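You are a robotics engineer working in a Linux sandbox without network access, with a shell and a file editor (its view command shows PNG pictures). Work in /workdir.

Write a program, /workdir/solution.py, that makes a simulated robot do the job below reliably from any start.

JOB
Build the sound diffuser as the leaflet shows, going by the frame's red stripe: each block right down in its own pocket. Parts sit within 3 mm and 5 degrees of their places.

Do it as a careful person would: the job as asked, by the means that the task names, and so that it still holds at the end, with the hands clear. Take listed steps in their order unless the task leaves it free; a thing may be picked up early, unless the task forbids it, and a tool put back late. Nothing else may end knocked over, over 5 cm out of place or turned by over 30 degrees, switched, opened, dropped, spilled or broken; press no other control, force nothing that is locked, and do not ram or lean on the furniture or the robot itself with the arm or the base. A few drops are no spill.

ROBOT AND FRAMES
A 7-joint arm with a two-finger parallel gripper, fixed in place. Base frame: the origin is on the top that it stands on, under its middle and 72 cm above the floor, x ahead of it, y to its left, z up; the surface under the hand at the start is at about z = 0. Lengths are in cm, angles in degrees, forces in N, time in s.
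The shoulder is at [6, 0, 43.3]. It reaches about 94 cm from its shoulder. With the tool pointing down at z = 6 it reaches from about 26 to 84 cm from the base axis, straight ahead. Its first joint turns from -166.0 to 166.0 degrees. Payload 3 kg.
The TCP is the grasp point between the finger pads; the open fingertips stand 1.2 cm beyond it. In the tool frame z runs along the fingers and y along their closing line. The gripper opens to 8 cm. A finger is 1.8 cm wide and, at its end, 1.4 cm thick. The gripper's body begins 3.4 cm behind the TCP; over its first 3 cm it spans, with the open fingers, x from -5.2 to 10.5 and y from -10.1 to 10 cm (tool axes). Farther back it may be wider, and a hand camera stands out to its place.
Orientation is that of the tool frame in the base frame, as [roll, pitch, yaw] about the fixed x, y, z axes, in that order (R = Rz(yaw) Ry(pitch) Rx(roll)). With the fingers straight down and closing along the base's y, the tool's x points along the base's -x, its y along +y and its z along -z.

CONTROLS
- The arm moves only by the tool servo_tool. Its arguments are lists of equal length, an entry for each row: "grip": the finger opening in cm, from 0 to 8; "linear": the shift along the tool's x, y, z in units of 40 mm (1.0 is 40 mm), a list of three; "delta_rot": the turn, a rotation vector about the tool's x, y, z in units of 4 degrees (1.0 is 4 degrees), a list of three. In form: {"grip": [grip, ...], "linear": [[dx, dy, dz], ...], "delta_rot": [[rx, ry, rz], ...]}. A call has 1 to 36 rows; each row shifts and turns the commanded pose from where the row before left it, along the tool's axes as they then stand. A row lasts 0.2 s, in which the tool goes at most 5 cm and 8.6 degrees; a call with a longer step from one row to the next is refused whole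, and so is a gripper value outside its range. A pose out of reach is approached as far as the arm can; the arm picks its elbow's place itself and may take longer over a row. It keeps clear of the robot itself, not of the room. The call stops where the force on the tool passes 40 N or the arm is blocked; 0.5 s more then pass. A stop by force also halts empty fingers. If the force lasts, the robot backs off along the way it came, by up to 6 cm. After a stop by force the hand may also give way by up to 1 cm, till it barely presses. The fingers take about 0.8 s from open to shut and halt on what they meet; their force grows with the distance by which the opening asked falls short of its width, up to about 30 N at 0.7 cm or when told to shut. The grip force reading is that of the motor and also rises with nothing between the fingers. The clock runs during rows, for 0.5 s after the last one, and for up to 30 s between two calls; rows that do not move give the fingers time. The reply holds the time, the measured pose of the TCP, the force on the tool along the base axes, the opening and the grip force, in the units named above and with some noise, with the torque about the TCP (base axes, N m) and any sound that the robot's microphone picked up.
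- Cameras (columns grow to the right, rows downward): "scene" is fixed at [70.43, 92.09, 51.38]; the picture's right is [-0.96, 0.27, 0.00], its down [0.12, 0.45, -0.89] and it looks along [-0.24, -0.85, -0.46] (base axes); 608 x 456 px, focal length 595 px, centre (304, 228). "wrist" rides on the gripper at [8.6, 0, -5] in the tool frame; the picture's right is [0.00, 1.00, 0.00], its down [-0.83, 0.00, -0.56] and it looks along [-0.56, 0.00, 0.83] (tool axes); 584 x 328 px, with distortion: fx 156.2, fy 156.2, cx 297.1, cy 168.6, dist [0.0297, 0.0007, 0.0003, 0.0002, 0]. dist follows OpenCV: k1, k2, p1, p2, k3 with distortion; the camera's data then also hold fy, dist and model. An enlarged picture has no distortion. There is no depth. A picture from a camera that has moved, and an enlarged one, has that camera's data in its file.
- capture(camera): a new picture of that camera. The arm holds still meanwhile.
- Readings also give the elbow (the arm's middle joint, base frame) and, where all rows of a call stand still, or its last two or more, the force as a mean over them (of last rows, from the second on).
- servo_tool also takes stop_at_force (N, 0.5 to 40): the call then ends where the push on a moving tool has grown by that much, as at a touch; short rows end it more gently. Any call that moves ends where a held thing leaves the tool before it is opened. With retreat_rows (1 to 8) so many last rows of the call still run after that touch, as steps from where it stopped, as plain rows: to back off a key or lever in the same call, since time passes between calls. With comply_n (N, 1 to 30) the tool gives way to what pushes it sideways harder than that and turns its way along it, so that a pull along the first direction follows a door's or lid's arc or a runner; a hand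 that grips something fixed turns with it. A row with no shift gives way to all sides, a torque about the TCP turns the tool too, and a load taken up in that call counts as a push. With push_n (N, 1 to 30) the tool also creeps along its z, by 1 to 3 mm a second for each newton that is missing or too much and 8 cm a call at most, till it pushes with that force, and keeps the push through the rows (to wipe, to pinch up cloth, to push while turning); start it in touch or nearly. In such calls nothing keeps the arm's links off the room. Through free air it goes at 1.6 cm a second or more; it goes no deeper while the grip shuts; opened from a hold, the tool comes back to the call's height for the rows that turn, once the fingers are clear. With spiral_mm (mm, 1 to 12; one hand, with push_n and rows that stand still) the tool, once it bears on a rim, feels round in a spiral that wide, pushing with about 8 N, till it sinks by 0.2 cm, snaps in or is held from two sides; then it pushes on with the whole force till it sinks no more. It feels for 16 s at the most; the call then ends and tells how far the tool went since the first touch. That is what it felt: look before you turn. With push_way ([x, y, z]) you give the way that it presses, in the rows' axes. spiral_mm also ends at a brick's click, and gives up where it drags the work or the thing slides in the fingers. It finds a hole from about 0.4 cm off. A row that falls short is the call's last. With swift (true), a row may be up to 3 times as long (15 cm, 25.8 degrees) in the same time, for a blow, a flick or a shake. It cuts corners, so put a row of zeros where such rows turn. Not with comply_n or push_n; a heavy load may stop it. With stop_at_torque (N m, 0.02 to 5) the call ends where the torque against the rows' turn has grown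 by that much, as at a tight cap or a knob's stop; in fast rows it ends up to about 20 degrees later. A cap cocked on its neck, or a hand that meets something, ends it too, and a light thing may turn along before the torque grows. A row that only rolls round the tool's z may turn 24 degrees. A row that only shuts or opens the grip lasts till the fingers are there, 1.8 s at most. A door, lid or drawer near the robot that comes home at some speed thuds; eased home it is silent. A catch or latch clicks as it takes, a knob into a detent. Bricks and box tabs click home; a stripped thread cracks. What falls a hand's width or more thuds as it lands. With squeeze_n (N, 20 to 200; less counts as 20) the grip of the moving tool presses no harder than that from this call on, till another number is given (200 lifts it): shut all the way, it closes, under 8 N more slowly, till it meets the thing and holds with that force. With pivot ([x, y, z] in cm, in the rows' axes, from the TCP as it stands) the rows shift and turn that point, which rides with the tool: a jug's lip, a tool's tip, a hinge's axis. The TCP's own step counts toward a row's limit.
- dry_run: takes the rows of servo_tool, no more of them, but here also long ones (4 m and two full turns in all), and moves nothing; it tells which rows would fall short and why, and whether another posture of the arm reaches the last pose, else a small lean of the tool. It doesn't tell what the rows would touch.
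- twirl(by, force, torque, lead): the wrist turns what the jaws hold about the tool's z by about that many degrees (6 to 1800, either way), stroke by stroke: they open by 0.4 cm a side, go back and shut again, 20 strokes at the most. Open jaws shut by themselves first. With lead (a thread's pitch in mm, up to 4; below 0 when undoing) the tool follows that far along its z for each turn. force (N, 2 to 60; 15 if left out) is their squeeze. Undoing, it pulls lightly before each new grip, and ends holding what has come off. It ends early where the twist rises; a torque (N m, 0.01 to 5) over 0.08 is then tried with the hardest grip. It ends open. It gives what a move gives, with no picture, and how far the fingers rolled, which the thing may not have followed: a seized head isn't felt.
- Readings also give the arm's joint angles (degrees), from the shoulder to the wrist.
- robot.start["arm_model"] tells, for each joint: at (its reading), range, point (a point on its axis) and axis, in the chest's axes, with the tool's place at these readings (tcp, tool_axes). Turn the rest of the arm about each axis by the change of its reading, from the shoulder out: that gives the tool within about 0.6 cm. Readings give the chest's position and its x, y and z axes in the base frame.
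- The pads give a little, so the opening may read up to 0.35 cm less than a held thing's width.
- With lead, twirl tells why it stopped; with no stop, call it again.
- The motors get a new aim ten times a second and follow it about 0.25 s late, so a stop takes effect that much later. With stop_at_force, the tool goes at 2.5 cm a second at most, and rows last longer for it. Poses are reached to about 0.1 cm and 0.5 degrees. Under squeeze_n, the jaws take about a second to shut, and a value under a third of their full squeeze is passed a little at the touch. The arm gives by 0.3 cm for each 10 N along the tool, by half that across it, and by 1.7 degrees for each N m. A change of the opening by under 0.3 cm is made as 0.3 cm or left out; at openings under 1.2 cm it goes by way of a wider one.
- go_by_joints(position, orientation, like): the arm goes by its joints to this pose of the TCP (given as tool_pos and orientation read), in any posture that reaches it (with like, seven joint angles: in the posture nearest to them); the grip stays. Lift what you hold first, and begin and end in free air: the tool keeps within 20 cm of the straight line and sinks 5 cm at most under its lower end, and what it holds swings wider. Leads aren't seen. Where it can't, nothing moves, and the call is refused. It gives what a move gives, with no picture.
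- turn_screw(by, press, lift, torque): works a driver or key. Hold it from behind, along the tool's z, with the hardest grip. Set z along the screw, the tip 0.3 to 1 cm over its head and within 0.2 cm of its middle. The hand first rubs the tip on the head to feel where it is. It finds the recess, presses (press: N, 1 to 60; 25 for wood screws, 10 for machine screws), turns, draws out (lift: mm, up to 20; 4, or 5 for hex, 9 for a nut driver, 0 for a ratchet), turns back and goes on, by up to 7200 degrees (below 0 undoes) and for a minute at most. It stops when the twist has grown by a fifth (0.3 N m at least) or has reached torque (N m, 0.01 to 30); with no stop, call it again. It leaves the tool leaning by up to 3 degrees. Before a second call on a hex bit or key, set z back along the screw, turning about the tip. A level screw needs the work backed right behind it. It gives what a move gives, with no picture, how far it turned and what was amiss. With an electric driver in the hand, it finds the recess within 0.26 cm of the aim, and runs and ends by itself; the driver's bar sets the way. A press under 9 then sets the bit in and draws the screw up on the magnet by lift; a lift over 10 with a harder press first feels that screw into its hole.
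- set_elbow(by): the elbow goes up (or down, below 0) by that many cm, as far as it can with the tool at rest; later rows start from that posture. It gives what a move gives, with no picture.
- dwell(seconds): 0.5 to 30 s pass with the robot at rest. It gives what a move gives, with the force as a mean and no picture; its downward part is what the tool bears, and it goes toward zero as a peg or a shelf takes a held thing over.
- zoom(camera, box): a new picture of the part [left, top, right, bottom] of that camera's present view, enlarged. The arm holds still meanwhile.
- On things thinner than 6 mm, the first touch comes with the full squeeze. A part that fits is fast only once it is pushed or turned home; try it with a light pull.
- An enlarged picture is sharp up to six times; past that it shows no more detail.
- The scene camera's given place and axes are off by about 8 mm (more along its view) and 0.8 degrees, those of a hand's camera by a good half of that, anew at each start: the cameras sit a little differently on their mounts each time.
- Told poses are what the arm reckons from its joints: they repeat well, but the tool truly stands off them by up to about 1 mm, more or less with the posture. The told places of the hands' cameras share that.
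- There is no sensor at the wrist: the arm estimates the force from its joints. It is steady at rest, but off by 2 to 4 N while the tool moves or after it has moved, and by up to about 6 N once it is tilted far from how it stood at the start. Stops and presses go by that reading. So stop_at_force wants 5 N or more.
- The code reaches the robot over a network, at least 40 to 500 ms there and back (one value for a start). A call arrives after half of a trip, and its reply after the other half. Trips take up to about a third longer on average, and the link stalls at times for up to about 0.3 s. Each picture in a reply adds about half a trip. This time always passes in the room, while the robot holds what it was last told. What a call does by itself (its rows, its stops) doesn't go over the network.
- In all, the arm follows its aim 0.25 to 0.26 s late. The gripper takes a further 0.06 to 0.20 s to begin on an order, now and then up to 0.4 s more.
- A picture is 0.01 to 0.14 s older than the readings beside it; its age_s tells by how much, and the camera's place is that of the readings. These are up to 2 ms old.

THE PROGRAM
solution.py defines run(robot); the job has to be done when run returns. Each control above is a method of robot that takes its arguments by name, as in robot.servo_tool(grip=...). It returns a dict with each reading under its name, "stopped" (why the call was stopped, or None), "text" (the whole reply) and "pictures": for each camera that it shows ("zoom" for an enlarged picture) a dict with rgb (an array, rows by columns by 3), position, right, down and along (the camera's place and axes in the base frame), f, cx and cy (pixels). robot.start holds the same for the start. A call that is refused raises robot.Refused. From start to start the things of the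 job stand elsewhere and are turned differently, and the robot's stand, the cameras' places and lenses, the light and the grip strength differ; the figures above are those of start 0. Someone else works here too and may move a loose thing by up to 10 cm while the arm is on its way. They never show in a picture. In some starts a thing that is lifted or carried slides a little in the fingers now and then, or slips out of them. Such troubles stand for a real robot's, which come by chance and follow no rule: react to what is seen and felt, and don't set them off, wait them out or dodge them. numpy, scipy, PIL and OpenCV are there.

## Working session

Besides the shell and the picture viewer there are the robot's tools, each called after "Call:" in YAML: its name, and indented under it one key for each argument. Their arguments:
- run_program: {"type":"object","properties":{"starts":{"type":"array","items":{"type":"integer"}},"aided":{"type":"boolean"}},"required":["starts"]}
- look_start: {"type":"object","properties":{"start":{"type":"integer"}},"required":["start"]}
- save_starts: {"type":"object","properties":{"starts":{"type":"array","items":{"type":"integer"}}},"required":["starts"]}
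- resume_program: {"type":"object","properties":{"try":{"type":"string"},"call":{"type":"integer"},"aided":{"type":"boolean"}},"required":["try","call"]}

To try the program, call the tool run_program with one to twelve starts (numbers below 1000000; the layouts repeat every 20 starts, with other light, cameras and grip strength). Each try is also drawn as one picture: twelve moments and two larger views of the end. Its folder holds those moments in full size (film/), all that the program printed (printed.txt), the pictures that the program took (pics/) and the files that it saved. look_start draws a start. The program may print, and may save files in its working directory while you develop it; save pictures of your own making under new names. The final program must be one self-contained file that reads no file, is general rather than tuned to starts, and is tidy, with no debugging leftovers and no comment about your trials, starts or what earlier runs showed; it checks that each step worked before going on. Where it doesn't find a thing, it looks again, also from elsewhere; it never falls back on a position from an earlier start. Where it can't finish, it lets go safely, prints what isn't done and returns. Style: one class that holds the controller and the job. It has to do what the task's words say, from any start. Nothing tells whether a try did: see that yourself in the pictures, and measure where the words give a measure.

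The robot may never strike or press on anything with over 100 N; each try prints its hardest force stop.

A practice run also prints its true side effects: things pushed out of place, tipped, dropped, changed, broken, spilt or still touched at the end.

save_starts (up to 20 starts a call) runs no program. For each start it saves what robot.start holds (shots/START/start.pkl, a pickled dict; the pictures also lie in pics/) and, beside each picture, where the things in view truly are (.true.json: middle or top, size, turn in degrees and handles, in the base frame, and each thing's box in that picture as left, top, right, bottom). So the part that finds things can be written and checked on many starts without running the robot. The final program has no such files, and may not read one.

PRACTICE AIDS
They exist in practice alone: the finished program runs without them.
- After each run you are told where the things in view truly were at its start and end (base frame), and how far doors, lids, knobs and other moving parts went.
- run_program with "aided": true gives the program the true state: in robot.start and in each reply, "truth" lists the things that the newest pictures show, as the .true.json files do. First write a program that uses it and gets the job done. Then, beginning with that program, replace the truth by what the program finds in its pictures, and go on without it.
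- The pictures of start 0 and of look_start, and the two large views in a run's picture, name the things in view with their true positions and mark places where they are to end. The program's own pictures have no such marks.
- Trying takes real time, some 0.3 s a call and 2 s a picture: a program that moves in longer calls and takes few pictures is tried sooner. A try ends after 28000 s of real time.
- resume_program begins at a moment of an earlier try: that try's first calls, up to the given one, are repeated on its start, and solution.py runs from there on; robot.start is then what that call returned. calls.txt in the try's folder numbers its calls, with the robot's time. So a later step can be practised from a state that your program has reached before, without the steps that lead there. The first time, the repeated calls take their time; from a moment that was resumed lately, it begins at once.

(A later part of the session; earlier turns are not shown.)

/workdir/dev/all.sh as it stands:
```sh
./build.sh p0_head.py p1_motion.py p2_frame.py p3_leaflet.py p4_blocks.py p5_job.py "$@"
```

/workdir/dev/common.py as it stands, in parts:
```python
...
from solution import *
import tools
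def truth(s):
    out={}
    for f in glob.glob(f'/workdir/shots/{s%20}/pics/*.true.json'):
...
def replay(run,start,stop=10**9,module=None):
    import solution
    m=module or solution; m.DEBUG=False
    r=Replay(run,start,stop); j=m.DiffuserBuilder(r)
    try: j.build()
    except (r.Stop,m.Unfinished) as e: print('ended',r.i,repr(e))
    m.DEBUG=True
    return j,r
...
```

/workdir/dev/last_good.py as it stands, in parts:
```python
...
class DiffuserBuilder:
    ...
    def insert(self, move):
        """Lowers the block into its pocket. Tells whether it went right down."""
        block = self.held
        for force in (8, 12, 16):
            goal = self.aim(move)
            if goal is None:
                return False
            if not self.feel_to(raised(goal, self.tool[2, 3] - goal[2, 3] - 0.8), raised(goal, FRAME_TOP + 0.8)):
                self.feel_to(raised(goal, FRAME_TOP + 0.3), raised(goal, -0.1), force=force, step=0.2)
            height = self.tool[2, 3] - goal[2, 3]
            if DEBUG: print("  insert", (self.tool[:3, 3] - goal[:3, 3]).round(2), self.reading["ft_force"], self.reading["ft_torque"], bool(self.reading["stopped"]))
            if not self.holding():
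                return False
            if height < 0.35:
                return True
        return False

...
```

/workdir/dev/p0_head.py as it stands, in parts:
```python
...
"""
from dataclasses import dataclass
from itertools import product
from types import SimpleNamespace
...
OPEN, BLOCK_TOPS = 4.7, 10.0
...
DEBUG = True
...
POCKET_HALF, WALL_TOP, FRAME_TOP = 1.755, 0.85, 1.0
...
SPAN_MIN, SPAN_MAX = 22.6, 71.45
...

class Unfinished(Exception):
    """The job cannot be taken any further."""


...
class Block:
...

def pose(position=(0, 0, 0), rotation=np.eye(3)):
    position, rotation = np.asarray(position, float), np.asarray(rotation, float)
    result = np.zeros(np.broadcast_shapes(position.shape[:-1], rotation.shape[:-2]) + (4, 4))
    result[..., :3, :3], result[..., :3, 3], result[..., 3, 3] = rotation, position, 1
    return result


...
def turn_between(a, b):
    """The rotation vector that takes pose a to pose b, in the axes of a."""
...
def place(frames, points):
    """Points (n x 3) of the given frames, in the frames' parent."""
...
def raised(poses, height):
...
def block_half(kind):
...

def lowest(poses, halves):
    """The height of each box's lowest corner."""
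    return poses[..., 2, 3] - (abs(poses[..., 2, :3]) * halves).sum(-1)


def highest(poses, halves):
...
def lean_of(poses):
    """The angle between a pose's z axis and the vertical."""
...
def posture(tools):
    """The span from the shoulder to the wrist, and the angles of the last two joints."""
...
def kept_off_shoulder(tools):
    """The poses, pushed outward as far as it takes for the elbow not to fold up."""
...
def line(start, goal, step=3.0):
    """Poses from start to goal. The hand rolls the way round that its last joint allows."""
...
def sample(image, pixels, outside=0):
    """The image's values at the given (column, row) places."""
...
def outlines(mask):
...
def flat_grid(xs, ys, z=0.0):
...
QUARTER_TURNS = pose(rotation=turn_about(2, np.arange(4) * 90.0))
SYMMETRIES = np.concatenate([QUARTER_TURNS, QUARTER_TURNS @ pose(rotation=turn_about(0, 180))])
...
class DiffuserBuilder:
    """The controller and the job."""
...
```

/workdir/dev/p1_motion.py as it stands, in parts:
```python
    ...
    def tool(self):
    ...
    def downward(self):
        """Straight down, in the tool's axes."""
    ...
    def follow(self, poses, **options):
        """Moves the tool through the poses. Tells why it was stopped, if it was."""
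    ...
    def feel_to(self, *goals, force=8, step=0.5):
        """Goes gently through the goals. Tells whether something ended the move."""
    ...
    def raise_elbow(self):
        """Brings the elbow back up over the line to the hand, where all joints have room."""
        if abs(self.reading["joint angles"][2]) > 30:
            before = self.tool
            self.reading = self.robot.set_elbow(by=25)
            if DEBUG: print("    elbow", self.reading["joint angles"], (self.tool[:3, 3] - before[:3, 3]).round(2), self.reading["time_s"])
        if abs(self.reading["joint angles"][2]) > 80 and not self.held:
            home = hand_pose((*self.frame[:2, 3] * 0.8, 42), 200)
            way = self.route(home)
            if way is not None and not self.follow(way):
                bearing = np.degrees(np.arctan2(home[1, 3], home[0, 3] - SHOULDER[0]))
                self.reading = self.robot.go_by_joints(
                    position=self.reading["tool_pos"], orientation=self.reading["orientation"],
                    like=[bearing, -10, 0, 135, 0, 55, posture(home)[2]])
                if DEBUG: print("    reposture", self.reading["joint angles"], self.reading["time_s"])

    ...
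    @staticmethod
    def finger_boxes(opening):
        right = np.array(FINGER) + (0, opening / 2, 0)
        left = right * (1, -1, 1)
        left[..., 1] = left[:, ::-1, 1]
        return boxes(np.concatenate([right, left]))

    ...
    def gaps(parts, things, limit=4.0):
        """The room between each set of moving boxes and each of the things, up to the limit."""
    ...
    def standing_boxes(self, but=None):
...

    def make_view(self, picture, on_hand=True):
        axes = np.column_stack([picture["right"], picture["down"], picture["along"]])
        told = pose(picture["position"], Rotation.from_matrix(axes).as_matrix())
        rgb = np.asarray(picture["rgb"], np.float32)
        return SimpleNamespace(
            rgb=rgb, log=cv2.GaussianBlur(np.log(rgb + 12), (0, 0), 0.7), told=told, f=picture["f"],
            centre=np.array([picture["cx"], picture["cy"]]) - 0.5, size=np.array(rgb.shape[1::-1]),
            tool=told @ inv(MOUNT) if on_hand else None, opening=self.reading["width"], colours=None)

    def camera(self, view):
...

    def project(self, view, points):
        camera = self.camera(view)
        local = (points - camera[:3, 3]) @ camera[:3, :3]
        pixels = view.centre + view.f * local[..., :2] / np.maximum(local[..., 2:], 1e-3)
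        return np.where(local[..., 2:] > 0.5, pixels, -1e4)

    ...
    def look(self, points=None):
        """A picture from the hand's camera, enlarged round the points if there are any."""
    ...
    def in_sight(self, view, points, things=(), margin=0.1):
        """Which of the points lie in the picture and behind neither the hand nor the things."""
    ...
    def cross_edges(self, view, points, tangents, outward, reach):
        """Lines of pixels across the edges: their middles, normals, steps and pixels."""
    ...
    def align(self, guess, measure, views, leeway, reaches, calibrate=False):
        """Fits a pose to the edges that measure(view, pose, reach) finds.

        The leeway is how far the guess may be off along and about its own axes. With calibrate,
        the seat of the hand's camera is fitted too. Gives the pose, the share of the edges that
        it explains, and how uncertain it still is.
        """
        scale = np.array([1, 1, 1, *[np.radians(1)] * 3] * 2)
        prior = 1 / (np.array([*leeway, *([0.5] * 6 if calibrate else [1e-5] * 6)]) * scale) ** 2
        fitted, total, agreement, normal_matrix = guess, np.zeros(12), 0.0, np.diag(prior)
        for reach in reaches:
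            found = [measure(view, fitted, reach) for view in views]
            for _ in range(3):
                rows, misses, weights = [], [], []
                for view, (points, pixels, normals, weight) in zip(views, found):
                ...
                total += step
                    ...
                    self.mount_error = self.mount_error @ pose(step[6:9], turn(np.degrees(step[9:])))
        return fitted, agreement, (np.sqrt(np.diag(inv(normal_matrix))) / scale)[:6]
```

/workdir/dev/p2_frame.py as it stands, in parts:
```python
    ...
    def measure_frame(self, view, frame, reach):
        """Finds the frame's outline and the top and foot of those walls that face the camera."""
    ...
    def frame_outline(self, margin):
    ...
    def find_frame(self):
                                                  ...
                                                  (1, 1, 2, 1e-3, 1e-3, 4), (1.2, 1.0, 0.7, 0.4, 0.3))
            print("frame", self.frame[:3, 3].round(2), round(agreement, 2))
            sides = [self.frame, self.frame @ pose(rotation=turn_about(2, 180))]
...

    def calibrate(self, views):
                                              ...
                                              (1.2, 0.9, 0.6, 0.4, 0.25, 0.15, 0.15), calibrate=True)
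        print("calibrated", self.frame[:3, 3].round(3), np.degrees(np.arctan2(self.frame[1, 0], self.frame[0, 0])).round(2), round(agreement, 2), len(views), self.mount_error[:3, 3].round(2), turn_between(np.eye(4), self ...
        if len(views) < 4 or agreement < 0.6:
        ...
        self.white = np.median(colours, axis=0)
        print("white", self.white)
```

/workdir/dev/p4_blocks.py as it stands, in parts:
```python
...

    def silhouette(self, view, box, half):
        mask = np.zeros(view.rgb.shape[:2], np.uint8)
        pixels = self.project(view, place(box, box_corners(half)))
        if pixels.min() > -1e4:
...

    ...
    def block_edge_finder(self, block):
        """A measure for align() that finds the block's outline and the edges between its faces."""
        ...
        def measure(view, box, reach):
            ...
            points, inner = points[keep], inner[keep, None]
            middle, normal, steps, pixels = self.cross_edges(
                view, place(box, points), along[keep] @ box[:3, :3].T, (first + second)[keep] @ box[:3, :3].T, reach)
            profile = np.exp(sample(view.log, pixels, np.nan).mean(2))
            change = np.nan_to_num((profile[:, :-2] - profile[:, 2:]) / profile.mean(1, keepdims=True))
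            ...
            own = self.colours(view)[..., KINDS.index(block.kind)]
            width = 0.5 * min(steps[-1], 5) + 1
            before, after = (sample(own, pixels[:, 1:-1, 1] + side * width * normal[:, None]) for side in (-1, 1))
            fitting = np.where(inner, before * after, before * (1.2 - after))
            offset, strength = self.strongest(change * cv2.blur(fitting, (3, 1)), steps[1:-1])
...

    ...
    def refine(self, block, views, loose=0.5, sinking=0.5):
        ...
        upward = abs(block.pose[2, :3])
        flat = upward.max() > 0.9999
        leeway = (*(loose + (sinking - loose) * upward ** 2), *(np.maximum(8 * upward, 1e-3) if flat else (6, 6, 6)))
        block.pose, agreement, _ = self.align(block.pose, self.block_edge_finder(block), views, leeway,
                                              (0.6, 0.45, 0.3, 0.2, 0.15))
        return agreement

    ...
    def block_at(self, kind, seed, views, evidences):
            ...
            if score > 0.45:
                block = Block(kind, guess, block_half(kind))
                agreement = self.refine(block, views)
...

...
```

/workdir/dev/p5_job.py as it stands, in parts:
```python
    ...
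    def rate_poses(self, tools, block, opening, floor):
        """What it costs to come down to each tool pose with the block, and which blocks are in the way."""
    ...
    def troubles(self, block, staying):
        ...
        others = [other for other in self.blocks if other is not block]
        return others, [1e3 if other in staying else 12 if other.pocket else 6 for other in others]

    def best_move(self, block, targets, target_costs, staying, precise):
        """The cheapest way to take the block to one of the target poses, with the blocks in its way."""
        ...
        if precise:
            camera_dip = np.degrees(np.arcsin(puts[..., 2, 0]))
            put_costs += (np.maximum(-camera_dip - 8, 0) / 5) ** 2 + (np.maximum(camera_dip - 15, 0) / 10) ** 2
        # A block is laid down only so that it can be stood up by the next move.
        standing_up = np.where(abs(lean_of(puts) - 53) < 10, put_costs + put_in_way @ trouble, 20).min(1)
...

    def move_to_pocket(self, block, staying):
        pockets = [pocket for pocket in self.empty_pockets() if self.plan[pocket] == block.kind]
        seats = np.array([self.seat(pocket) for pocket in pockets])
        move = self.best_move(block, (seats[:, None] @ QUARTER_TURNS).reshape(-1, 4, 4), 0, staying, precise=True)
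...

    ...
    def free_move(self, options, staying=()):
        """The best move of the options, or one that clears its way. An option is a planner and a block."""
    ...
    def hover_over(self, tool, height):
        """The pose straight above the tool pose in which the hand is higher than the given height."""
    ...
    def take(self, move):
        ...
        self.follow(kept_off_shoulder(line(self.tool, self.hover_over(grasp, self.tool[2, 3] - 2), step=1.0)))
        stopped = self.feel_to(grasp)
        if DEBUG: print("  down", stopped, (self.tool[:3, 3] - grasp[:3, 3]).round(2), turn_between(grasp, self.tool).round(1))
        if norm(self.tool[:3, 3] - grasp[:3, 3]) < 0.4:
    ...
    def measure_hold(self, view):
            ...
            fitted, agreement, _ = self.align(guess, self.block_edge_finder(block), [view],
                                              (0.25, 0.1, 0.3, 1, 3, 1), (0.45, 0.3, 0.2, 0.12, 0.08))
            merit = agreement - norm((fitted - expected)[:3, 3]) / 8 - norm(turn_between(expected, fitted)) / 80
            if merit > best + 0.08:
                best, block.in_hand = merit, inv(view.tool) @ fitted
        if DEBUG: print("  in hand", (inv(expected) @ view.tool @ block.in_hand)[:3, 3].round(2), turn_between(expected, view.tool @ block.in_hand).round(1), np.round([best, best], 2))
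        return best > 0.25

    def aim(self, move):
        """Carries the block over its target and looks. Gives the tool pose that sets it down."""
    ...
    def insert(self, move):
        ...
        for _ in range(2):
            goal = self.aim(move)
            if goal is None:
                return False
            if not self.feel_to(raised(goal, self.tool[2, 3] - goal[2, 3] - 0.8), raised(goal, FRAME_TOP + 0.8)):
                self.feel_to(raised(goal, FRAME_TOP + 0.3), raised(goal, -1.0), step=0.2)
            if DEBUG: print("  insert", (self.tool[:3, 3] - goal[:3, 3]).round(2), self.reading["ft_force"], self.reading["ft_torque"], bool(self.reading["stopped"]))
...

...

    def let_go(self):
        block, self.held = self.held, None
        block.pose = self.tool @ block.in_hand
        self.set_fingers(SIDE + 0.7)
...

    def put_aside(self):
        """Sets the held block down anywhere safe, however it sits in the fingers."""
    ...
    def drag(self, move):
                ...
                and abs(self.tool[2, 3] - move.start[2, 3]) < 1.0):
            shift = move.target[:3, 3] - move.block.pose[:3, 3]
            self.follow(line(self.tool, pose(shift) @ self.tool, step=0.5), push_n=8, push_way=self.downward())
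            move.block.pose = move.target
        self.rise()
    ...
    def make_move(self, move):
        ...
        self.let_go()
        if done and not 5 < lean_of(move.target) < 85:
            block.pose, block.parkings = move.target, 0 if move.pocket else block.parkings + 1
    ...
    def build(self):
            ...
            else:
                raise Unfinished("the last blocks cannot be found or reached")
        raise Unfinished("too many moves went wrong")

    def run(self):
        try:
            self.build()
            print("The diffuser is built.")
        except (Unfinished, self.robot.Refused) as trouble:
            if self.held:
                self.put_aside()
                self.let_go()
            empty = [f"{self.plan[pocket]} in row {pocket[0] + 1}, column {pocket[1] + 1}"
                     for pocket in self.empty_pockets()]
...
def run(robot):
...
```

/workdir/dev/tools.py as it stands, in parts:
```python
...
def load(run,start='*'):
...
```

```bash
cd /workdir/dev; cat > t21.py <<'E'
from common import *
import copy
out=pickle.load(open('/tmp/cal.pkl','rb'))
def fit(got,k=1.0,dc=(0,0)):
    j=DiffuserBuilder(SimpleNamespace(start={}))
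    views=[copy.copy(v) for v in got['views']]
    for v in views: v.f=v.f*k
    f,ag,u=j.align(got['guess'],j.measure_frame,views,(1,1,2,1e-3,1e-3,3),(1.2,0.9,0.6,0.4,0.25,0.15,0.15),calibrate=True)
    res=[]
    for v in views:
        pts,pix,n,w=j.measure_frame(v,f,0.2)
        d=((j.project(v,place(f,pts))-pix)*n).sum(1)/v.f*norm(place(f,pts)-j.camera(v)[:3,3],axis=1)
        res.append(np.median(abs(d[w>0])))
    return j,views,f,ag,np.array(res)
if __name__=='__main__':
  for s in (40,6,35,41,13):
    for k in (0.98,0.99,1,1.01,1.02):
        j,views,f,ag,res=fit(out[s],k)
        print(s,k,f[:3,3].round(2),round(ag,3),j.mount_error[:3,3].round(2),res.round(3),res.mean().round(4))
E
python t21.py
```

```text
40 0.98 [53.34 15.72  2.37] 0.777 [0.28 0.14 0.1 ] [0.063 0.042 0.03  0.049 0.032 0.039] 0.0427
40 0.99 [53.36 15.75  2.37] 0.811 [ 0.22  0.16 -0.12] [0.058 0.038 0.022 0.048 0.034 0.043] 0.0408
40 1 [53.37 15.77  2.37] 0.838 [ 0.2   0.2  -0.32] [0.045 0.031 0.027 0.042 0.027 0.034] 0.0344
40 1.01 [53.37 15.77  2.35] 0.833 [ 0.22  0.23 -0.52] [0.061 0.049 0.027 0.044 0.024 0.028] 0.0387
40 1.02 [53.32 15.8   2.35] 0.778 [ 0.24  0.14 -0.76] [0.066 0.034 0.031 0.017 0.028 0.038] 0.0356
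6 0.98 [56.93 19.43  2.25] 0.837 [-0.02 -0.11  1.15] [0.069 0.041 0.018 0.055 0.024 0.038] 0.0409
6 0.99 [56.93 19.44  2.26] 0.879 [-0.02 -0.09  0.94] [0.066 0.029 0.022 0.051 0.022 0.037] 0.0377
6 1 [56.95 19.46  2.27] 0.887 [-0.05 -0.04  0.74] [0.075 0.024 0.034 0.044 0.016 0.018] 0.0355
6 1.01 [56.96 19.46  2.29] 0.902 [-0.06 -0.    0.54] [0.058 0.02  0.039 0.04  0.024 0.02 ] 0.0335
6 1.02 [56.96 19.46  2.32] 0.872 [-0.06  0.04  0.31] [0.06  0.034 0.041 0.039 0.031 0.024] 0.0381
35 0.98 [53.53 15.89  2.2 ] 0.872 [-0.3   0.26 -0.17] [0.061 0.037 0.017 0.023 0.026 0.022] 0.031
35 0.99 [53.54 15.9   2.21] 0.921 [-0.24  0.27 -0.37] [0.04  0.026 0.018 0.024 0.023 0.017] 0.0247
35 1 [53.54 15.9   2.21] 0.931 [-0.22  0.3  -0.56] [0.032 0.026 0.018 0.029 0.021 0.014] 0.0233
35 1.01 [53.54 15.9   2.23] 0.913 [-0.21  0.34 -0.78] [0.029 0.044 0.018 0.023 0.033 0.019] 0.0275
35 1.02 [53.54 15.9   2.24] 0.885 [-0.16  0.4  -0.99] [0.045 0.048 0.024 0.028 0.034 0.027] 0.0343
41 0.98 [53.44 15.85  2.09] 0.836 [-0.29 -0.24  0.32] [0.071 0.037 0.016 0.043 0.04  0.026] 0.039
41 0.99 [53.44 15.86  2.1 ] 0.871 [-0.29 -0.25  0.08] [0.068 0.026 0.016 0.034 0.028 0.019] 0.032
41 1 [53.45 15.87  2.1 ] 0.875 [-0.31 -0.22 -0.12] [0.06  0.017 0.015 0.024 0.016 0.012] 0.0242
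41 1.01 [53.45 15.87  2.11] 0.856 [-0.33 -0.19 -0.33] [0.076 0.032 0.019 0.02  0.014 0.017] 0.0298
41 1.02 [53.46 15.88  2.12] 0.834 [-0.28 -0.17 -0.54] [0.095 0.04  0.022 0.021 0.019 0.027] 0.0376
13 0.98 [56.95 19.36  2.12] 0.861 [-0.37 -0.52  0.44] [0.068 0.041 0.018 0.023 0.049 0.016] 0.0358
13 0.99 [56.95 19.36  2.12] 0.904 [-0.34 -0.56  0.22] [0.044 0.027 0.017 0.021 0.022 0.013] 0.024
13 1 [56.96 19.37  2.11] 0.919 [-0.37 -0.54  0.02] [0.028 0.02  0.013 0.017 0.011 0.01 ] 0.0166
13 1.01 [56.96 19.37  2.12] 0.907 [-0.37 -0.53 -0.19] [0.043 0.031 0.013 0.017 0.016 0.017] 0.0228
13 1.02 [56.96 19.37  2.14] 0.904 [-0.35 -0.49 -0.4 ] [0.065 0.037 0.022 0.02  0.025 0.023] 0.032
```

```bash
cd /workdir/dev; mkdir -p bak16 && cp p*.py bak16/; python - <<'E'
import re
def sub(f,a,b,n=1):
    s=open(f).read(); assert s.count(a)>=1,(f,a); 
    if n==1: assert s.count(a)==1,(f,a,s.count(a))
    open(f,'w').write(s.replace(a,b))
# one class
sub('p0_head.py','from dataclasses import dataclass\n','from contextlib import suppress\n')
s=open('p0_head.py').read()
a=s.index('class Unfinished'); b=s.index('def pose(')
open('p0_head.py','w').write(s[:a]+s[b:])
sub('p0_head.py','''def lowest(poses, halves):''','''def new_block(kind, box):
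    """What is known of a block: the pocket that it fills, its pose in the hand, how often it was
    set aside, and whether a pocket was emptied for its sake."""
    return SimpleNamespace(kind=kind, pose=box, half=block_half(kind), pocket=None, in_hand=None,
                           parkings=0, urgent=False)


def lowest(poses, halves):''')
sub('p4_blocks.py','Block(kind, guess, block_half(kind))','new_block(kind, guess)')
for f in ('p2_frame.py','p3_leaflet.py','p5_job.py'): sub(f,'raise Unfinished(','raise RuntimeError(',0)
sub('p5_job.py','''        return others, [1e3 if other in staying else 12 if other.pocket else 6 for other in others]''',
'''        fixed = {id(other) for other in staying}
        return others, [1e3 if id(other) in fixed else 12 if other.pocket else 6 for other in others]''')
# parking
sub('p5_job.py','''        goal = self.aim(move)
        if goal is None or self.follow(line(self.tool, raised(goal, 2.0), step=1.0)):
            return False
        touched = self.feel_to(raised(goal, -2.0), force=6, step=0.2)
''','''        goal = self.aim(move)
        if goal is None:
            return False
        touched = not self.feel_to(raised(goal, 2.0)) and self.feel_to(raised(goal, -2.0), force=6, step=0.2)
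''')
sub('p5_job.py','''        if done and not 5 < lean_of(move.target) < 85:''','''        if done and abs(block.pose[2, 3] - move.target[2, 3]) < 0.45 and not 5 < lean_of(move.target) < 85:''')
sub('p5_job.py','''        except (Unfinished, self.robot.Refused) as trouble:
            if self.held:
                self.put_aside()
                self.let_go()
''','''        except (RuntimeError, self.robot.Refused) as trouble:
            if self.held:
                with suppress(self.robot.Refused):
                    self.put_aside()
                    self.let_go()
''')
sub('p1_motion.py','''                self.reading = self.robot.go_by_joints(
                    position=self.reading["tool_pos"], orientation=self.reading["orientation"],
                    like=[bearing, -10, 0, 135, 0, 55, posture(home)[2]])
''','''                with suppress(self.robot.Refused):
                    self.reading = self.robot.go_by_joints(
                        position=self.reading["tool_pos"], orientation=self.reading["orientation"],
                        like=[bearing, -10, 0, 135, 0, 55, posture(home)[2]])
''')
sub('p1_motion.py','''            before = self.tool
''','')
sub('p1_motion.py',''', (self.tool[:3, 3] - before[:3, 3]).round(2), self.reading["time_s"])''',''', self.reading["time_s"])''')
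sub('p2_frame.py','            print("frame"','            if DEBUG: print("frame"')
sub('p2_frame.py','        print("calibrated"','        if DEBUG: print("calibrated"')
sub('p2_frame.py','        print("white"','        if DEBUG: print("white"')
sub('common.py','import tools\n','import tools\nBlock=lambda k,p,h=None: new_block(k,p)\n')
sub('common.py','except (r.Stop,m.Unfinished)','except (r.Stop,RuntimeError)')
E
cat > final.sh <<'E'
#!/bin/bash
# joins the parts and leaves out the DEBUG lines
cd /workdir/dev; ./all.sh
python - <<'PY'
s=open('/workdir/solution.py').read()
s="".join(l for l in s.splitlines(True) if 'DEBUG' not in l)
open('/workdir/solution.py','w').write(s.rstrip()+"\n")
PY
E
chmod +x final.sh; ./final.sh; wc ../solution.py; awk 'length>110{print FILENAME":"FNR": "length}' ../solution.py | wc -l; awk 'length>116{print FNR": "length": "$0}' ../solution.py; python -m pyflakes ../solution.py; python -m pycodestyle --version; python -c "import ast;ast.parse(open('../solution.py').read())"
```

```text
 1459  9062 79579 ../solution.py
34
552: 120:         normal *= np.where(((self.project(view, points + 0.01 * outward) - middle) * normal).sum(1) < 0, -1, 1)[:, None]
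746: 118:                         best = SimpleNamespace(misfit=misfit, plan=plan, corners=turned, sheet=sheet[:, 0], view=view)
876: 117:                 view, place(box, points), along[keep] @ box[:3, :3].T, (first + second)[keep] @ box[:3, :3].T, reach)
893: 117:         leeway = (*(loose + (sinking - loose) * upward ** 2), *(np.maximum(8 * upward, 1e-3) if flat else (6, 6, 6)))
959: 121:                 values = np.array([[sample(layer, at) for layer in evidence] for evidence, at in zip(evidences, pixels)])
1187: 118:                 best = SimpleNamespace(block=block, start=tools[index], hold=None, target=path[-1], cost=costs[index],
1204: 119:             clearing = self.free_move([(self.move_to_parking, other) for other in move.in_way], staying + [move.block])
1299: 120:         near = [highest(box, half) for box, half in self.standing_boxes() if norm(box[:2, 3] - move.target[:2, 3]) < 12]
python3.13: No module named pyflakes
python3.13: No module named pycodestyle
```

```bash
cd /workdir/dev; cat > lint.py <<'E'
import ast,collections,builtins
src=open('/workdir/solution.py').read(); t=ast.parse(src)
loads=collections.Counter(n.id for n in ast.walk(t) if isinstance(n,ast.Name) and isinstance(n.ctx,ast.Load))
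attrs=collections.Counter(n.attr for n in ast.walk(t) if isinstance(n,ast.Attribute) and isinstance(n.ctx,ast.Load))
top=set()
for n in t.body:
    if isinstance(n,(ast.Import,ast.ImportFrom)): names=[(a.asname or a.name).split('.')[0] for a in n.names]
    elif isinstance(n,(ast.FunctionDef,ast.ClassDef)): names=[n.name]
    elif isinstance(n,ast.Assign): names=[m.id for x in n.targets for m in ast.walk(x) if isinstance(m,ast.Name)]
    else: names=[]
    top|=set(names)
    for x in names:
        if not loads[x]: print('unused top',x)
for n in ast.walk(t):
    if isinstance(n,ast.ClassDef):
        for f in n.body:
            if isinstance(f,ast.FunctionDef) and not attrs[f.name] and f.name!='__init__': print('unused method',f.name)
    if isinstance(n,ast.FunctionDef):
        st={m.id for m in ast.walk(n) if isinstance(m,ast.Name) and isinstance(m.ctx,ast.Store)}|{a.arg for a in n.args.args}
        ld={m.id for m in ast.walk(n) if isinstance(m,ast.Name) and isinstance(m.ctx,ast.Load)}
        inner={m.name for m in ast.walk(n) if isinstance(m,ast.FunctionDef)}|{a.arg for m in ast.walk(n) if isinstance(m,(ast.FunctionDef,ast.Lambda)) for a in m.args.args+[x for x in (m.args.vararg,m.args.kwarg) if x]}|{m.name for m in ast.walk(n) if isinstance(m,ast.ExceptHandler)}
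        for x in st-ld-{'_','self'}: print('unused local',n.name,x)
        for x in st&top: print('shadows',n.name,x)
        for x in ld-st-top-inner-set(dir(builtins)): print('undefined?',n.name,x)
        if not ast.get_docstring(n) and n.end_lineno-n.lineno>3: print('no doc',n.name)
for n in ast.walk(t):
    if isinstance(n,ast.Attribute) and isinstance(n.ctx,ast.Store) and not attrs[n.attr]: print('unused attr',n.attr)
for i,l in enumerate(src.splitlines(),1):
    if len(l)>110 or l!=l.rstrip(): print(i,len(l),l)
E
python lint.py; grep -n "self.align(" ../solution.py
```

```text
unused top run
no doc pose
no doc __init__
undefined? feel_to step
undefined? feel_to force
no doc finger_boxes
no doc make_view
no doc project
no doc silhouette
no doc move_to_pocket
unused local take stopped
no doc let_go
no doc run
undefined? colours rgb
undefined? colours paper
undefined? colours to_picture
undefined? measure things
undefined? measure self
undefined? measure block
no doc measure
446 115             if (self.room(across, aloft=True).min() >= 1.8 and self.room(np.concatenate([up, down])).min() >= least
526 112         ring = [(r * np.cos(a), r * np.sin(a), 1) for r in (0.25, 0.5, 0.75) for a in np.arange(12) * np.pi / 6]
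552 120         normal *= np.where(((self.project(view, points + 0.01 * outward) - middle) * normal).sum(1) < 0, -1, 1)[:, None]
685 111         for roll, lean, height in ((115, -22, 17), (115, 22, 25), (200, 25, 21), (200, -18, 25), (285, 0, 19)):
694 116         colours = np.vstack([sample(view.rgb, self.project(view, rim))[self.in_sight(view, rim)] for view in views])
734 115             drawn = cv2.morphologyEx(cv2.erode(inside, np.ones((5, 5))) & ~bright, cv2.MORPH_OPEN, np.ones((3, 3)))
746 118                         best = SimpleNamespace(misfit=misfit, plan=plan, corners=turned, sheet=sheet[:, 0], view=view)
876 117                 view, place(box, points), along[keep] @ box[:3, :3].T, (first + second)[keep] @ box[:3, :3].T, reach)
882 114             before, after = (sample(own, pixels[:, 1:-1, 1] + side * width * normal[:, None]) for side in (-1, 1))
893 117         leeway = (*(loose + (sinking - loose) * upward ** 2), *(np.maximum(8 * upward, 1e-3) if flat else (6, 6, 6)))
899 114         """Seated, standing, lying and leaning poses that explain the colour round the seed, with their scores."""
931 114         return 0.2 * (not propped and abs(block.pose[2, :3]).max() < 0.99) + 0.2 * (min(room.min(), height) > 0.5)
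959 121                 values = np.array([[sample(layer, at) for layer in evidence] for evidence, at in zip(evidences, pixels)])
960 113                 votes = uniform_filter(values.sum(0) / (np.maximum((values != 0).sum(0), 2) + 0.5), (1, 3, 3, 2))
1012 111         """Forgets the blocks that the views show to be gone, and fits the others anew. Gives the gone ones."""
1057 113         patches = spots[:, None] + flat_grid(*[np.linspace(-4, 4, 17)] * 2).reshape(-1, 3) @ self.frame[:3, :3].T
1096 115         fingers, hand = (np.min([self.gaps((pose(lift[:, None]) @ poses[:, part], halves[part]), things, limit=1.5)
1129 111             put_costs += (np.maximum(-camera_dip - 8, 0) / 5) ** 2 + (np.maximum(camera_dip - 15, 0) / 10) ** 2
1140 114                                cost=costs[at], pocket=None, in_way=[others[i] for i in np.nonzero(in_way[at])[0]])
1145 114         move = self.best_move(block, (seats[:, None] @ QUARTER_TURNS).reshape(-1, 4, 4), 0, staying, precise=True)
1158 116         move = self.best_move(block, np.concatenate(targets), costs, staying, precise=False) if len(costs) else None
1166 115         heading, lean, ahead = np.array(list(product(range(0, 360, 20), (-45, -25, 0, 25, 45, 60), (-0.6, 0.9)))).T
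1181 115             grip_costs, grip_in_way = self.rate_poses((path[-1] @ SYMMETRIES)[:, None] @ holds, block, OPEN, floor)
1187 118                 best = SimpleNamespace(block=block, start=tools[index], hold=None, target=path[-1], cost=costs[index],
1204 119             clearing = self.free_move([(self.move_to_parking, other) for other in move.in_way], staying + [move.block])
1233 111         self.follow(kept_off_shoulder(line(self.tool, self.hover_over(self.tool, BLOCK_TOPS + 2.5), step=2.0)))
1280 113         """Finds how the block sits in the fingers now, as it may have slid. Tells whether that could be seen."""
1291 112             merit = agreement - norm((fitted - expected)[:3, 3]) / 8 - norm(turn_between(expected, fitted)) / 80
1299 120         near = [highest(box, half) for box, half in self.standing_boxes() if norm(box[:2, 3] - move.target[:2, 3]) < 12]
1309 116                 frame, agreement, _ = self.align(self.frame, self.measure_frame, [self.look(self.frame_outline(1))],
1310 112                                                      (0.1, 0.1, 1e-3, 1e-3, 1e-3, 0.4), (0.4, 0.25, 0.15, 0.12))
1322 116         """Lowers the block into its pocket, feeling round if it meets the rim. Tells whether it went right down."""
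1327 113             if not self.feel_to(raised(goal, self.tool[2, 3] - goal[2, 3] - 0.8), raised(goal, FRAME_TOP + 0.8)):
1385 111             self.follow(line(self.tool, pose(shift) @ self.tool, step=0.5), push_n=8, push_way=self.downward())
671:            self.frame, agreement, _ = self.align(self.frame, self.measure_frame, [view],
689:        self.frame, agreement, _ = self.align(self.frame, self.measure_frame, views, (1, 1, 2, 1e-3, 1e-3, 3),
894:        block.pose, agreement, _ = self.align(block.pose, self.block_edge_finder(block), views, leeway,
1289:            fitted, agreement, _ = self.align(guess, self.block_edge_finder(block), [view],
1309:                frame, agreement, _ = self.align(self.frame, self.measure_frame, [self.look(self.frame_outline(1))],
```

```bash
cd /workdir/dev; python - <<'E'
def sub(f,a,b,n=1):
    s=open(f).read(); assert s.count(a)>=1,(f,a); 
    if n==1: assert s.count(a)==1,(f,a,s.count(a))
    open(f,'w').write(s.replace(a,b))
P0,P1,P2,P3,P4,P5='p0_head.py p1_motion.py p2_frame.py p3_leaflet.py p4_blocks.py p5_job.py'.split()
for f in (P2,P4,P5): sub(f,'agreement, _ = self.align','agreement = self.align',0)
sub(P0,'''def pose(position=(0, 0, 0), rotation=np.eye(3)):
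''','''def pose(position=(0, 0, 0), rotation=np.eye(3)):
    """The pose with the given position and rotation matrix."""
''')
sub(P1,'''        the seat of the hand's camera is fitted too. Gives the pose, the share of the edges that
        it explains, and how uncertain it still is.
''','''        the seat of the hand's camera is fitted too. Gives the pose and the share of the edges that
        it explains.
''')
sub(P1,'''        scale = np.array([1, 1, 1, *[np.radians(1)] * 3] * 2)
        prior = 1 / (np.array([*leeway, *([0.5] * 6 if calibrate else [1e-5] * 6)]) * scale) ** 2
        fitted, total, agreement, normal_matrix = guess, np.zeros(12), 0.0, np.diag(prior)
''','''        scale = np.array([1, 1, 1, *[np.radians(1)] * 3] * 2)
        prior = 1 / (np.array([*leeway, *([0.5] * 6 if calibrate else [1e-5] * 6)]) * scale) ** 2
        fitted, total, agreement = guess, np.zeros(12), 0.0
''')
sub(P1,'return fitted, agreement, (np.sqrt(np.diag(inv(normal_matrix))) / scale)[:6]','return fitted, agreement')
sub(P1,'''            if (self.room(across, aloft=True).min() >= 1.8 and self.room(np.concatenate([up, down])).min() >= least
                    and posture(across)[0].max() < SPAN_MAX + 0.2):
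''','''            if (self.room(across, aloft=True).min() >= 1.8 and posture(across)[0].max() < SPAN_MAX + 0.2
                    and self.room(np.concatenate([up, down])).min() >= least):
''')
sub(P1,'''        ring = [(r * np.cos(a), r * np.sin(a), 1) for r in (0.25, 0.5, 0.75) for a in np.arange(12) * np.pi / 6]
''','''        ring = [(radius * np.cos(angle), radius * np.sin(angle), 1)
                for radius in (0.25, 0.5, 0.75) for angle in np.arange(12) * np.pi / 6]
''')
sub(P1,'''        normal *= np.where(((self.project(view, points + 0.01 * outward) - middle) * normal).sum(1) < 0, -1, 1)[:, None]
''','''        outer = self.project(view, points + 0.01 * outward) - middle
        normal *= np.where((outer * normal).sum(1, keepdims=True) < 0, -1, 1)
''')
sub(P1,'''    def finger_boxes(opening):
''','''    def finger_boxes(opening):
        """The boxes of both fingers in the tool frame."""
''')
sub(P1,'''    def make_view(self, picture, on_hand=True):
''','''    def make_view(self, picture, on_hand=True):
        """A picture without distortion, with the told place of its camera and the state of the hand."""
''')
sub(P1,'''    def project(self, view, points):
''','''    def project(self, view, points):
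        """The pixels of the points; those behind the camera land far outside the picture."""
''')
sub(P2,'''        for roll, lean, height in ((115, -22, 17), (115, 22, 25), (200, 25, 21), (200, -18, 25), (285, 0, 19)):
''','''        stations = ((115, -22, 17), (115, 22, 25), (200, 25, 21), (200, -18, 25), (285, 0, 19))
        for roll, lean, height in stations:
''')
sub(P2,'''            self.frame, agreement = self.align(self.frame, self.measure_frame, [view],
                                                  (1,''','''            self.frame, agreement = self.align(self.frame, self.measure_frame, [view],
                                               (1,''')
sub(P2,'''(1, 1, 2, 1e-3, 1e-3, 3),
                                              (1.2,''','''(1, 1, 2, 1e-3, 1e-3, 3),
                                           (1.2,''')
sub(P2,'''        colours = np.vstack([sample(view.rgb, self.project(view, rim))[self.in_sight(view, rim)] for view in views])
        self.white = np.median(colours, axis=0)
''','''        colours = [sample(view.rgb, self.project(view, rim))[self.in_sight(view, rim)] for view in views]
        self.white = np.median(np.vstack(colours), axis=0)
''')
sub(P3,'''            drawn = cv2.morphologyEx(cv2.erode(inside, np.ones((5, 5))) & ~bright, cv2.MORPH_OPEN, np.ones((3, 3)))
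            for outline in outlines(drawn):
''','''            drawn = cv2.erode(inside, np.ones((5, 5))) & ~bright
            for outline in outlines(cv2.morphologyEx(drawn, cv2.MORPH_OPEN, np.ones((3, 3)))):
''')
sub(P3,'''best = SimpleNamespace(misfit=misfit, plan=plan, corners=turned, sheet=sheet[:, 0], view=view)''',
'''best = SimpleNamespace(misfit=misfit, plan=plan, corners=turned, sheet=sheet[:, 0],
                                               view=view)''')
sub(P4,'''    def silhouette(self, view, box, half):
''','''    def silhouette(self, view, box, half):
        """The mask of the pixels that a box covers."""
''')
sub(P4,'''            middle, normal, steps, pixels = self.cross_edges(
                view, place(box, points), along[keep] @ box[:3, :3].T, (first + second)[keep] @ box[:3, :3].T, reach)
''','''            along, outward = along[keep] @ box[:3, :3].T, (first + second)[keep] @ box[:3, :3].T
            middle, normal, steps, pixels = self.cross_edges(view, place(box, points), along, outward, reach)
''')
sub(P4,'''            width = 0.5 * min(steps[-1], 5) + 1
            before, after = (sample(own, pixels[:, 1:-1, 1] + side * width * normal[:, None]) for side in (-1, 1))
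''','''            across = (0.5 * min(steps[-1], 5) + 1) * normal[:, None]
            before, after = (sample(own, pixels[:, 1:-1, 1] + side * across) for side in (-1, 1))
''')
sub(P4,'''        flat = upward.max() > 0.9999
        leeway = (*(loose + (sinking - loose) * upward ** 2), *(np.maximum(8 * upward, 1e-3) if flat else (6, 6, 6)))
        block.pose, agreement = self.align(block.pose, self.block_edge_finder(block), views, leeway,
                                              (0.6, 0.45, 0.3, 0.2, 0.15))
''','''        shifts = loose + (sinking - loose) * upward ** 2
        turns = np.maximum(8 * upward, 1e-3) if upward.max() > 0.9999 else (6, 6, 6)
        block.pose, agreement = self.align(block.pose, self.block_edge_finder(block), views,
                                           (*shifts, *turns), (0.6, 0.45, 0.3, 0.2, 0.15))
''')
sub(P4,'"""Seated, standing, lying and leaning poses that explain the colour round the seed, with their scores."""',
 '"""Seated, standing, lying and leaning poses that explain the colour round the seed, with scores."""')
sub(P4,'''        return 0.2 * (not propped and abs(block.pose[2, :3]).max() < 0.99) + 0.2 * (min(room.min(), height) > 0.5)
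''','''        tilted, afloat = abs(block.pose[2, :3]).max() < 0.99, min(room.min(), height) > 0.5
        return 0.2 * (tilted and not propped) + 0.2 * afloat
''')
sub(P4,'''                values = np.array([[sample(layer, at) for layer in evidence] for evidence, at in zip(evidences, pixels)])
                votes = uniform_filter(values.sum(0) / (np.maximum((values != 0).sum(0), 2) + 0.5), (1, 3, 3, 2))
''','''                values = np.array([[sample(layer, at) for layer in evidence]
                                   for evidence, at in zip(evidences, pixels)])
                witnesses = np.maximum((values != 0).sum(0), 2)
                votes = uniform_filter(values.sum(0) / (witnesses + 0.5), (1, 3, 3, 2))
''')
sub(P4,'"""Forgets the blocks that the views show to be gone, and fits the others anew. Gives the gone ones."""',
 '"""Forgets and gives the blocks that the views show to be gone, and fits the others anew."""')
sub(P5,'''        patches = spots[:, None] + flat_grid(*[np.linspace(-4, 4, 17)] * 2).reshape(-1, 3) @ self.frame[:3, :3].T
''','''        patch = flat_grid(*[np.linspace(-4, 4, 17)] * 2).reshape(-1, 3)
        patches = spots[:, None] + patch @ self.frame[:3, :3].T
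''')
sub(P5,'''        fingers, hand = (np.min([self.gaps((pose(lift[:, None]) @ poses[:, part], halves[part]), things, limit=1.5)
                                 for lift in lifts], axis=0) for part in (slice(4), slice(4, None)))
        room = np.minimum(fingers, hand - 0.3)
''','''        room = np.min([self.gaps((pose(lift[:, None]) @ poses[:, part], halves[part]), things, 1.5) - margin
                       for lift in lifts for part, margin in ((slice(4), 0.0), (slice(4, None), 0.3))], axis=0)
''')
sub(P5,'''            camera_dip = np.degrees(np.arcsin(puts[..., 2, 0]))
            put_costs += (np.maximum(-camera_dip - 8, 0) / 5) ** 2 + (np.maximum(camera_dip - 15, 0) / 10) ** 2
''','''            # The camera has to see both the held block and the frame.
            rise = np.degrees(np.arcsin(puts[..., 2, 0]))
            put_costs += (np.maximum(-rise - 8, 0) / 5) ** 2 + (np.maximum(rise - 15, 0) / 10) ** 2
''')
sub(P5,'''                               cost=costs[at], pocket=None, in_way=[others[i] for i in np.nonzero(in_way[at])[0]])
''','''                               cost=costs[at], pocket=None, in_way=list(compress(others, in_way[at])))
''')
sub(P0,'from itertools import product','from itertools import compress, product')
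sub(P5,'''    def move_to_pocket(self, block, staying):
''','''    def move_to_pocket(self, block, staying):
        """The best way to put the block straight into one of the empty pockets of its kind."""
''')
sub(P5,'''        move = self.best_move(block, (seats[:, None] @ QUARTER_TURNS).reshape(-1, 4, 4), 0, staying, precise=True)
''','''        targets = (seats[:, None] @ QUARTER_TURNS).reshape(-1, 4, 4)
        move = self.best_move(block, targets, 0, staying, precise=True)
''')
sub(P5,'''        move = self.best_move(block, np.concatenate(targets), costs, staying, precise=False) if len(costs) else None
''','''        move = len(costs) and self.best_move(block, np.concatenate(targets), costs, staying, precise=False)
''')
sub(P5,'''        heading, lean, ahead = np.array(list(product(range(0, 360, 20), (-45, -25, 0, 25, 45, 60), (-0.6, 0.9)))).T
''','''        heading, lean, ahead = np.array(list(product(
            range(0, 360, 20), (-45, -25, 0, 25, 45, 60), (-0.6, 0.9)))).T
''')
sub(P5,'''            grip_costs, grip_in_way = self.rate_poses((path[-1] @ SYMMETRIES)[:, None] @ holds, block, OPEN, floor)
''','''            picks = (path[-1] @ SYMMETRIES)[:, None] @ holds
            grip_costs, grip_in_way = self.rate_poses(picks, block, OPEN, floor)
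''')
sub(P5,'''                best = SimpleNamespace(block=block, start=tools[index], hold=None, target=path[-1], cost=costs[index],
                                       pocket=None, in_way=[others[i] for i in np.nonzero(in_way[index])[0]])
''','''                best = SimpleNamespace(block=block, start=tools[index], hold=None, target=path[-1], pocket=None,
                                       cost=costs[index], in_way=list(compress(others, in_way[index])))
'''.replace('''target=path[-1], pocket=None,
                                       cost=costs[index], in_way=list(compress(others, in_way[index])))''','''target=path[-1],
                                       cost=costs[index], pocket=None,
                                       in_way=list(compress(others, in_way[index])))'''))
sub(P5,'''            clearing = self.free_move([(self.move_to_parking, other) for other in move.in_way], staying + [move.block])
''','''            clearing = self.free_move([(self.move_to_parking, other) for other in move.in_way],
                                      staying + [move.block])
''')
sub(P5,'''        self.follow(kept_off_shoulder(line(self.tool, self.hover_over(self.tool, BLOCK_TOPS + 2.5), step=2.0)))
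''','''        above = self.hover_over(self.tool, BLOCK_TOPS + 2.5)
        self.follow(kept_off_shoulder(line(self.tool, above, step=2.0)))
''')
sub(P5,'''        stopped = self.feel_to(grasp)
        if DEBUG: print("  down", stopped,''','''        self.feel_to(grasp)
        if DEBUG: print("  down", bool(self.reading["stopped"]),''')
sub(P5,'"""Finds how the block sits in the fingers now, as it may have slid. Tells whether that could be seen."""',
 '"""Finds how the block sits in the fingers, as it may have slid. Tells whether that was seen."""')
sub(P5,'''[view],
                                              (0.25, 0.1, 0.3, 1, 3, 1), (0.45, 0.3, 0.2, 0.12, 0.08))
            merit = agreement - norm((fitted - expected)[:3, 3]) / 8 - norm(turn_between(expected, fitted)) / 80
''','''[view],
                                           (0.25, 0.1, 0.3, 1, 3, 1), (0.45, 0.3, 0.2, 0.12, 0.08))
            slid, turned = norm((fitted - expected)[:3, 3]), norm(turn_between(expected, fitted))
            merit = agreement - slid / 8 - turned / 80
''')
sub(P5,'''        near = [highest(box, half) for box, half in self.standing_boxes() if norm(box[:2, 3] - move.target[:2, 3]) < 12]
''','''        near = [highest(box, half) for box, half in self.standing_boxes()
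                if norm(box[:2, 3] - move.target[:2, 3]) < 12]
''')
sub(P5,'''                frame, agreement = self.align(self.frame, self.measure_frame, [self.look(self.frame_outline(1))],
                                                     (0.1, 0.1, 1e-3, 1e-3, 1e-3, 0.4), (0.4, 0.25, 0.15, 0.12))
''','''                view = self.look(self.frame_outline(1))
                frame, agreement = self.align(self.frame, self.measure_frame, [view],
                                              (0.1, 0.1, 1e-3, 1e-3, 1e-3, 0.4), (0.4, 0.25, 0.15, 0.12))
''')
sub(P5,'"""Lowers the block into its pocket, feeling round if it meets the rim. Tells whether it went right down."""',
 '"""Lowers the block into its pocket, feeling round if it meets the rim. Tells whether it is down."""')
sub(P5,'''            if not self.feel_to(raised(goal, self.tool[2, 3] - goal[2, 3] - 0.8), raised(goal, FRAME_TOP + 0.8)):
''','''            height = self.tool[2, 3] - goal[2, 3]
            if not self.feel_to(raised(goal, height - 0.8), raised(goal, FRAME_TOP + 0.8)):
''')
sub(P5,'''            shift = move.target[:3, 3] - move.block.pose[:3, 3]
            self.follow(line(self.tool, pose(shift) @ self.tool, step=0.5), push_n=8, push_way=self.downward())
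''','''            end = pose(move.target[:3, 3] - move.block.pose[:3, 3]) @ self.tool
            self.follow(line(self.tool, end, step=0.5), push_n=8, push_way=self.downward())
''')
sub(P5,'''    def let_go(self):
''','''    def let_go(self):
        """Opens the fingers just enough to free the block, and rises clear of it."""
''')
sub(P5,'''    def run(self):
''','''    def run(self):
        """Does the job. Where it cannot, it sets down what it holds and tells what is left."""
''')
E
./final.sh; python lint.py; sed -n 1,125p ../solution.py
```

```text
unused top run
no doc __init__
undefined? feel_to force
undefined? feel_to step
undefined? colours rgb
undefined? colours to_picture
undefined? colours paper
undefined? measure self
undefined? measure block
undefined? measure things
no doc measure
1110 111                        for lift in lifts for part, margin in ((slice(4), 0.0), (slice(4, None), 0.3))], axis=0)
"""Builds the sound diffuser from its leaflet.

Lengths are in cm and angles in degrees. A pose is a 4 x 4 matrix in the base frame, and a box is
a pose with its half sizes. Most helpers take whole stacks of poses.
"""
from contextlib import suppress
from itertools import compress, product
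from types import SimpleNamespace

import cv2
import numpy as np
from numpy.linalg import inv, norm
from scipy.ndimage import uniform_filter
from scipy.spatial.transform import Rotation

# The blocks, in the order of the leaflet's steps.
HEIGHTS = {"cream": 2.6, "orange": 4.6, "teal": 6.6, "brown": 8.6}
KINDS = list(HEIGHTS)
SIDE, BEVEL = 3.4, 0.1
OPEN, BLOCK_TOPS = 4.7, 10.0
MOST_MOVES = 90
# How the leaflet prints them and an empty pocket, as fractions of its paper's colour.
INKS = {"cream": (0.83, 0.73, 0.53), "orange": (0.76, 0.40, 0.22), "teal": (0.24, 0.48, 0.47),
        "brown": (0.40, 0.27, 0.23), "empty": (0.51, 0.51, 0.52)}
# The tints of the blocks from glare to deep shade, and those of greys and of other colours.
SHADES = {
    "cream": ((-0.03, 0.12, 0.05), (0.02, 0.22, 0.03), (0.11, 0.28, -0.01), (0.13, 0.28, -0.12),
              (0.18, 0.36, -0.2), (0.16, 0.28, -0.29)),
    "orange": ((0.22, 0.35, -0.01), (0.3, 0.34, -0.02), (0.31, 0.46, -0.02), (0.42, 0.42, -0.06),
               (0.52, 0.58, -0.1), (0.62, 0.78, -0.22), (0.66, 0.87, -0.29), (0.63, 0.66, -0.31),
               (0.59, 0.52, -0.38)),
    "teal": ((-0.33, 0.04, -0.03), (-0.55, 0.04, -0.1), (-0.71, -0.12, -0.27), (-0.68, 0.05, -0.27),
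             (-0.4, 0.07, -0.35), (-0.25, 0.04, -0.45)),
    "brown": ((0.24, 0.17, -0.12), (0.33, 0.23, -0.15), (0.42, 0.3, -0.26), (0.48, 0.38, -0.33),
              (0.36, 0.2, -0.4), (0.47, 0.05, -0.27), (0.5, -0.2, -0.28), (0.3, 0.14, -0.47)),
    "other": ((0.0, 0.01, 0.0), (0.04, 0.03, -0.1), (0.06, 0.05, -0.2), (0.09, 0.06, -0.3),
              (0.11, 0.05, -0.4), (0.05, 0.0, -0.5), (-0.05, -0.3, -0.35), (-0.4, -0.6, -0.2),
              (0.2, -0.6, -0.3), (0.7, 0.06, -0.08), (0.95, 0.1, -0.2), (0.2, 0.9, -0.18),
              (-0.6, 0.5, -0.2), (0.27, 0.45, -0.1))}

# The frame. Its origin is the middle of the pockets' floor, and the stripe lies on its -y side.
ROWS, COLUMNS, PITCH = 4, 5, 4.0
FRAME_HALF = np.array([11.19, 9.19])
POCKET_HALF, WALL_TOP, FRAME_TOP = 1.755, 0.85, 1.0
STRIPE = ((-4.0, -9.2), (4.0, -8.0))
TRAY_DEPTH, TABLE_DEPTH = 0.9, 2.1
# The frame, its two pairs of cleats, its tray and the back of the desk, as (low, high) corners.
FRAME_BOXES = (((*-FRAME_HALF, -3), (*FRAME_HALF, FRAME_TOP)), ((-12.6, -3.1, -3), (12.6, 3.1, 0)),
               ((-3.1, -10.6, -3), (3.1, 10.6, 0)), ((-38, -11.3, -3), (38, 20.6, -TRAY_DEPTH)),
               ((-100, 38, -3), (100, 60, 100)))
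POCKETS = {(row, column): np.array([(column - 2) * PITCH, (1.5 - row) * PITCH, 0.0])
           for row, column in product(range(ROWS), range(COLUMNS))}
SWEEP = ((27, 3), (-27, 3), (0, -22), (47, 8), (0, 5), (24, -22), (-24, -22), (-42, 8), (45, 25), (-35, 22))

# The arm: its links, and the span from the shoulder to the wrist within which it moves freely.
SHOULDER = np.array([6.0, 0.0, 43.3])
UPPER_ARM, FOREARM, WRIST_BACK, WRIST_ASIDE = 32.66, 39.28, 20.7, 8.8
SPAN_MIN, SPAN_MAX = 22.6, 71.45
STAND = ((-30, -16, 0), (15.3, 23, 10.3))

# The hand in the tool frame, as (low, high) corners. A finger is given from its pad outward.
FINGER = (((-0.92, 0, -0.8), (0.92, 1.4, 1.2)), ((-1.05, 0, -3.4), (1.05, 2.7, -0.8)))
HAND = (((-2.2, -10.2, -5.6), (2.2, 10.2, -3.4)), ((-3.2, -10.4, -12.6), (3.2, 10.4, -5.6)),
        ((7.0, -1.6, -7.6), (10.5, 1.6, -4.0)), ((3.0, -1.0, -10.0), (7.0, 1.0, -6.2)),
        ((-5.2, -1.8, -8.6), (-2.9, 1.8, -4.2)), ((-4.5, -7.5, -16.0), (7.5, 5.0, -10.5)))
WRIST = (((-4.5, -5.5, -28.0), (13.0, 5.5, -16.3)), ((5.0, 5.5, -24.5), (12.6, 12.5, -16.9)))
CAMERA_AT, CAMERA_LEAN = (8.6, 0.0, -5.05), 34.27


def pose(position=(0, 0, 0), rotation=np.eye(3)):
    """The pose with the given position and rotation matrix."""
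    position, rotation = np.asarray(position, float), np.asarray(rotation, float)
    result = np.zeros(np.broadcast_shapes(position.shape[:-1], rotation.shape[:-2]) + (4, 4))
    result[..., :3, :3], result[..., :3, 3], result[..., 3, 3] = rotation, position, 1
    return result


def turn(vector):
    """The rotation matrix of a rotation vector."""
    vector = np.asarray(vector, float)
    matrix = Rotation.from_rotvec(vector.reshape(-1, 3), degrees=True).as_matrix()
    return matrix.reshape(vector.shape + (3,))


def turn_about(axis, angle):
    return turn(np.multiply.outer(angle, np.eye(3)[axis]))


def turn_between(a, b):
    """The rotation vector that takes pose a to pose b, in the axes of a."""
    relative = a[..., :3, :3].swapaxes(-1, -2) @ b[..., :3, :3]
    vector = Rotation.from_matrix(relative.reshape(-1, 3, 3)).as_rotvec(degrees=True)
    return vector.reshape(relative.shape[:-1])


def place(frames, points):
    """Points (n x 3) of the given frames, in the frames' parent."""
    return points @ frames[..., :3, :3].swapaxes(-1, -2) + frames[..., None, :3, 3]


def raised(poses, height):
    return pose(np.multiply.outer(height, [0, 0, 1.0])) @ poses


def unit(vectors):
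    return vectors / np.maximum(norm(vectors, axis=-1, keepdims=True), 1e-9)


def boxes(corners):
    """Poses and half sizes of boxes that are given by their low and high corners."""
    corners = np.asarray(corners, float)
    return pose(corners.mean(-2)), (corners[..., 1, :] - corners[..., 0, :]) / 2


def box_corners(half):
    return np.array(list(product((-1, 1), repeat=3))) * half


def block_half(kind):
    return np.array([SIDE, SIDE, HEIGHTS[kind]]) / 2


def new_block(kind, box):
    """What is known of a block: the pocket that it fills, its pose in the hand, how often it was
    set aside, and whether a pocket was emptied for its sake."""
```

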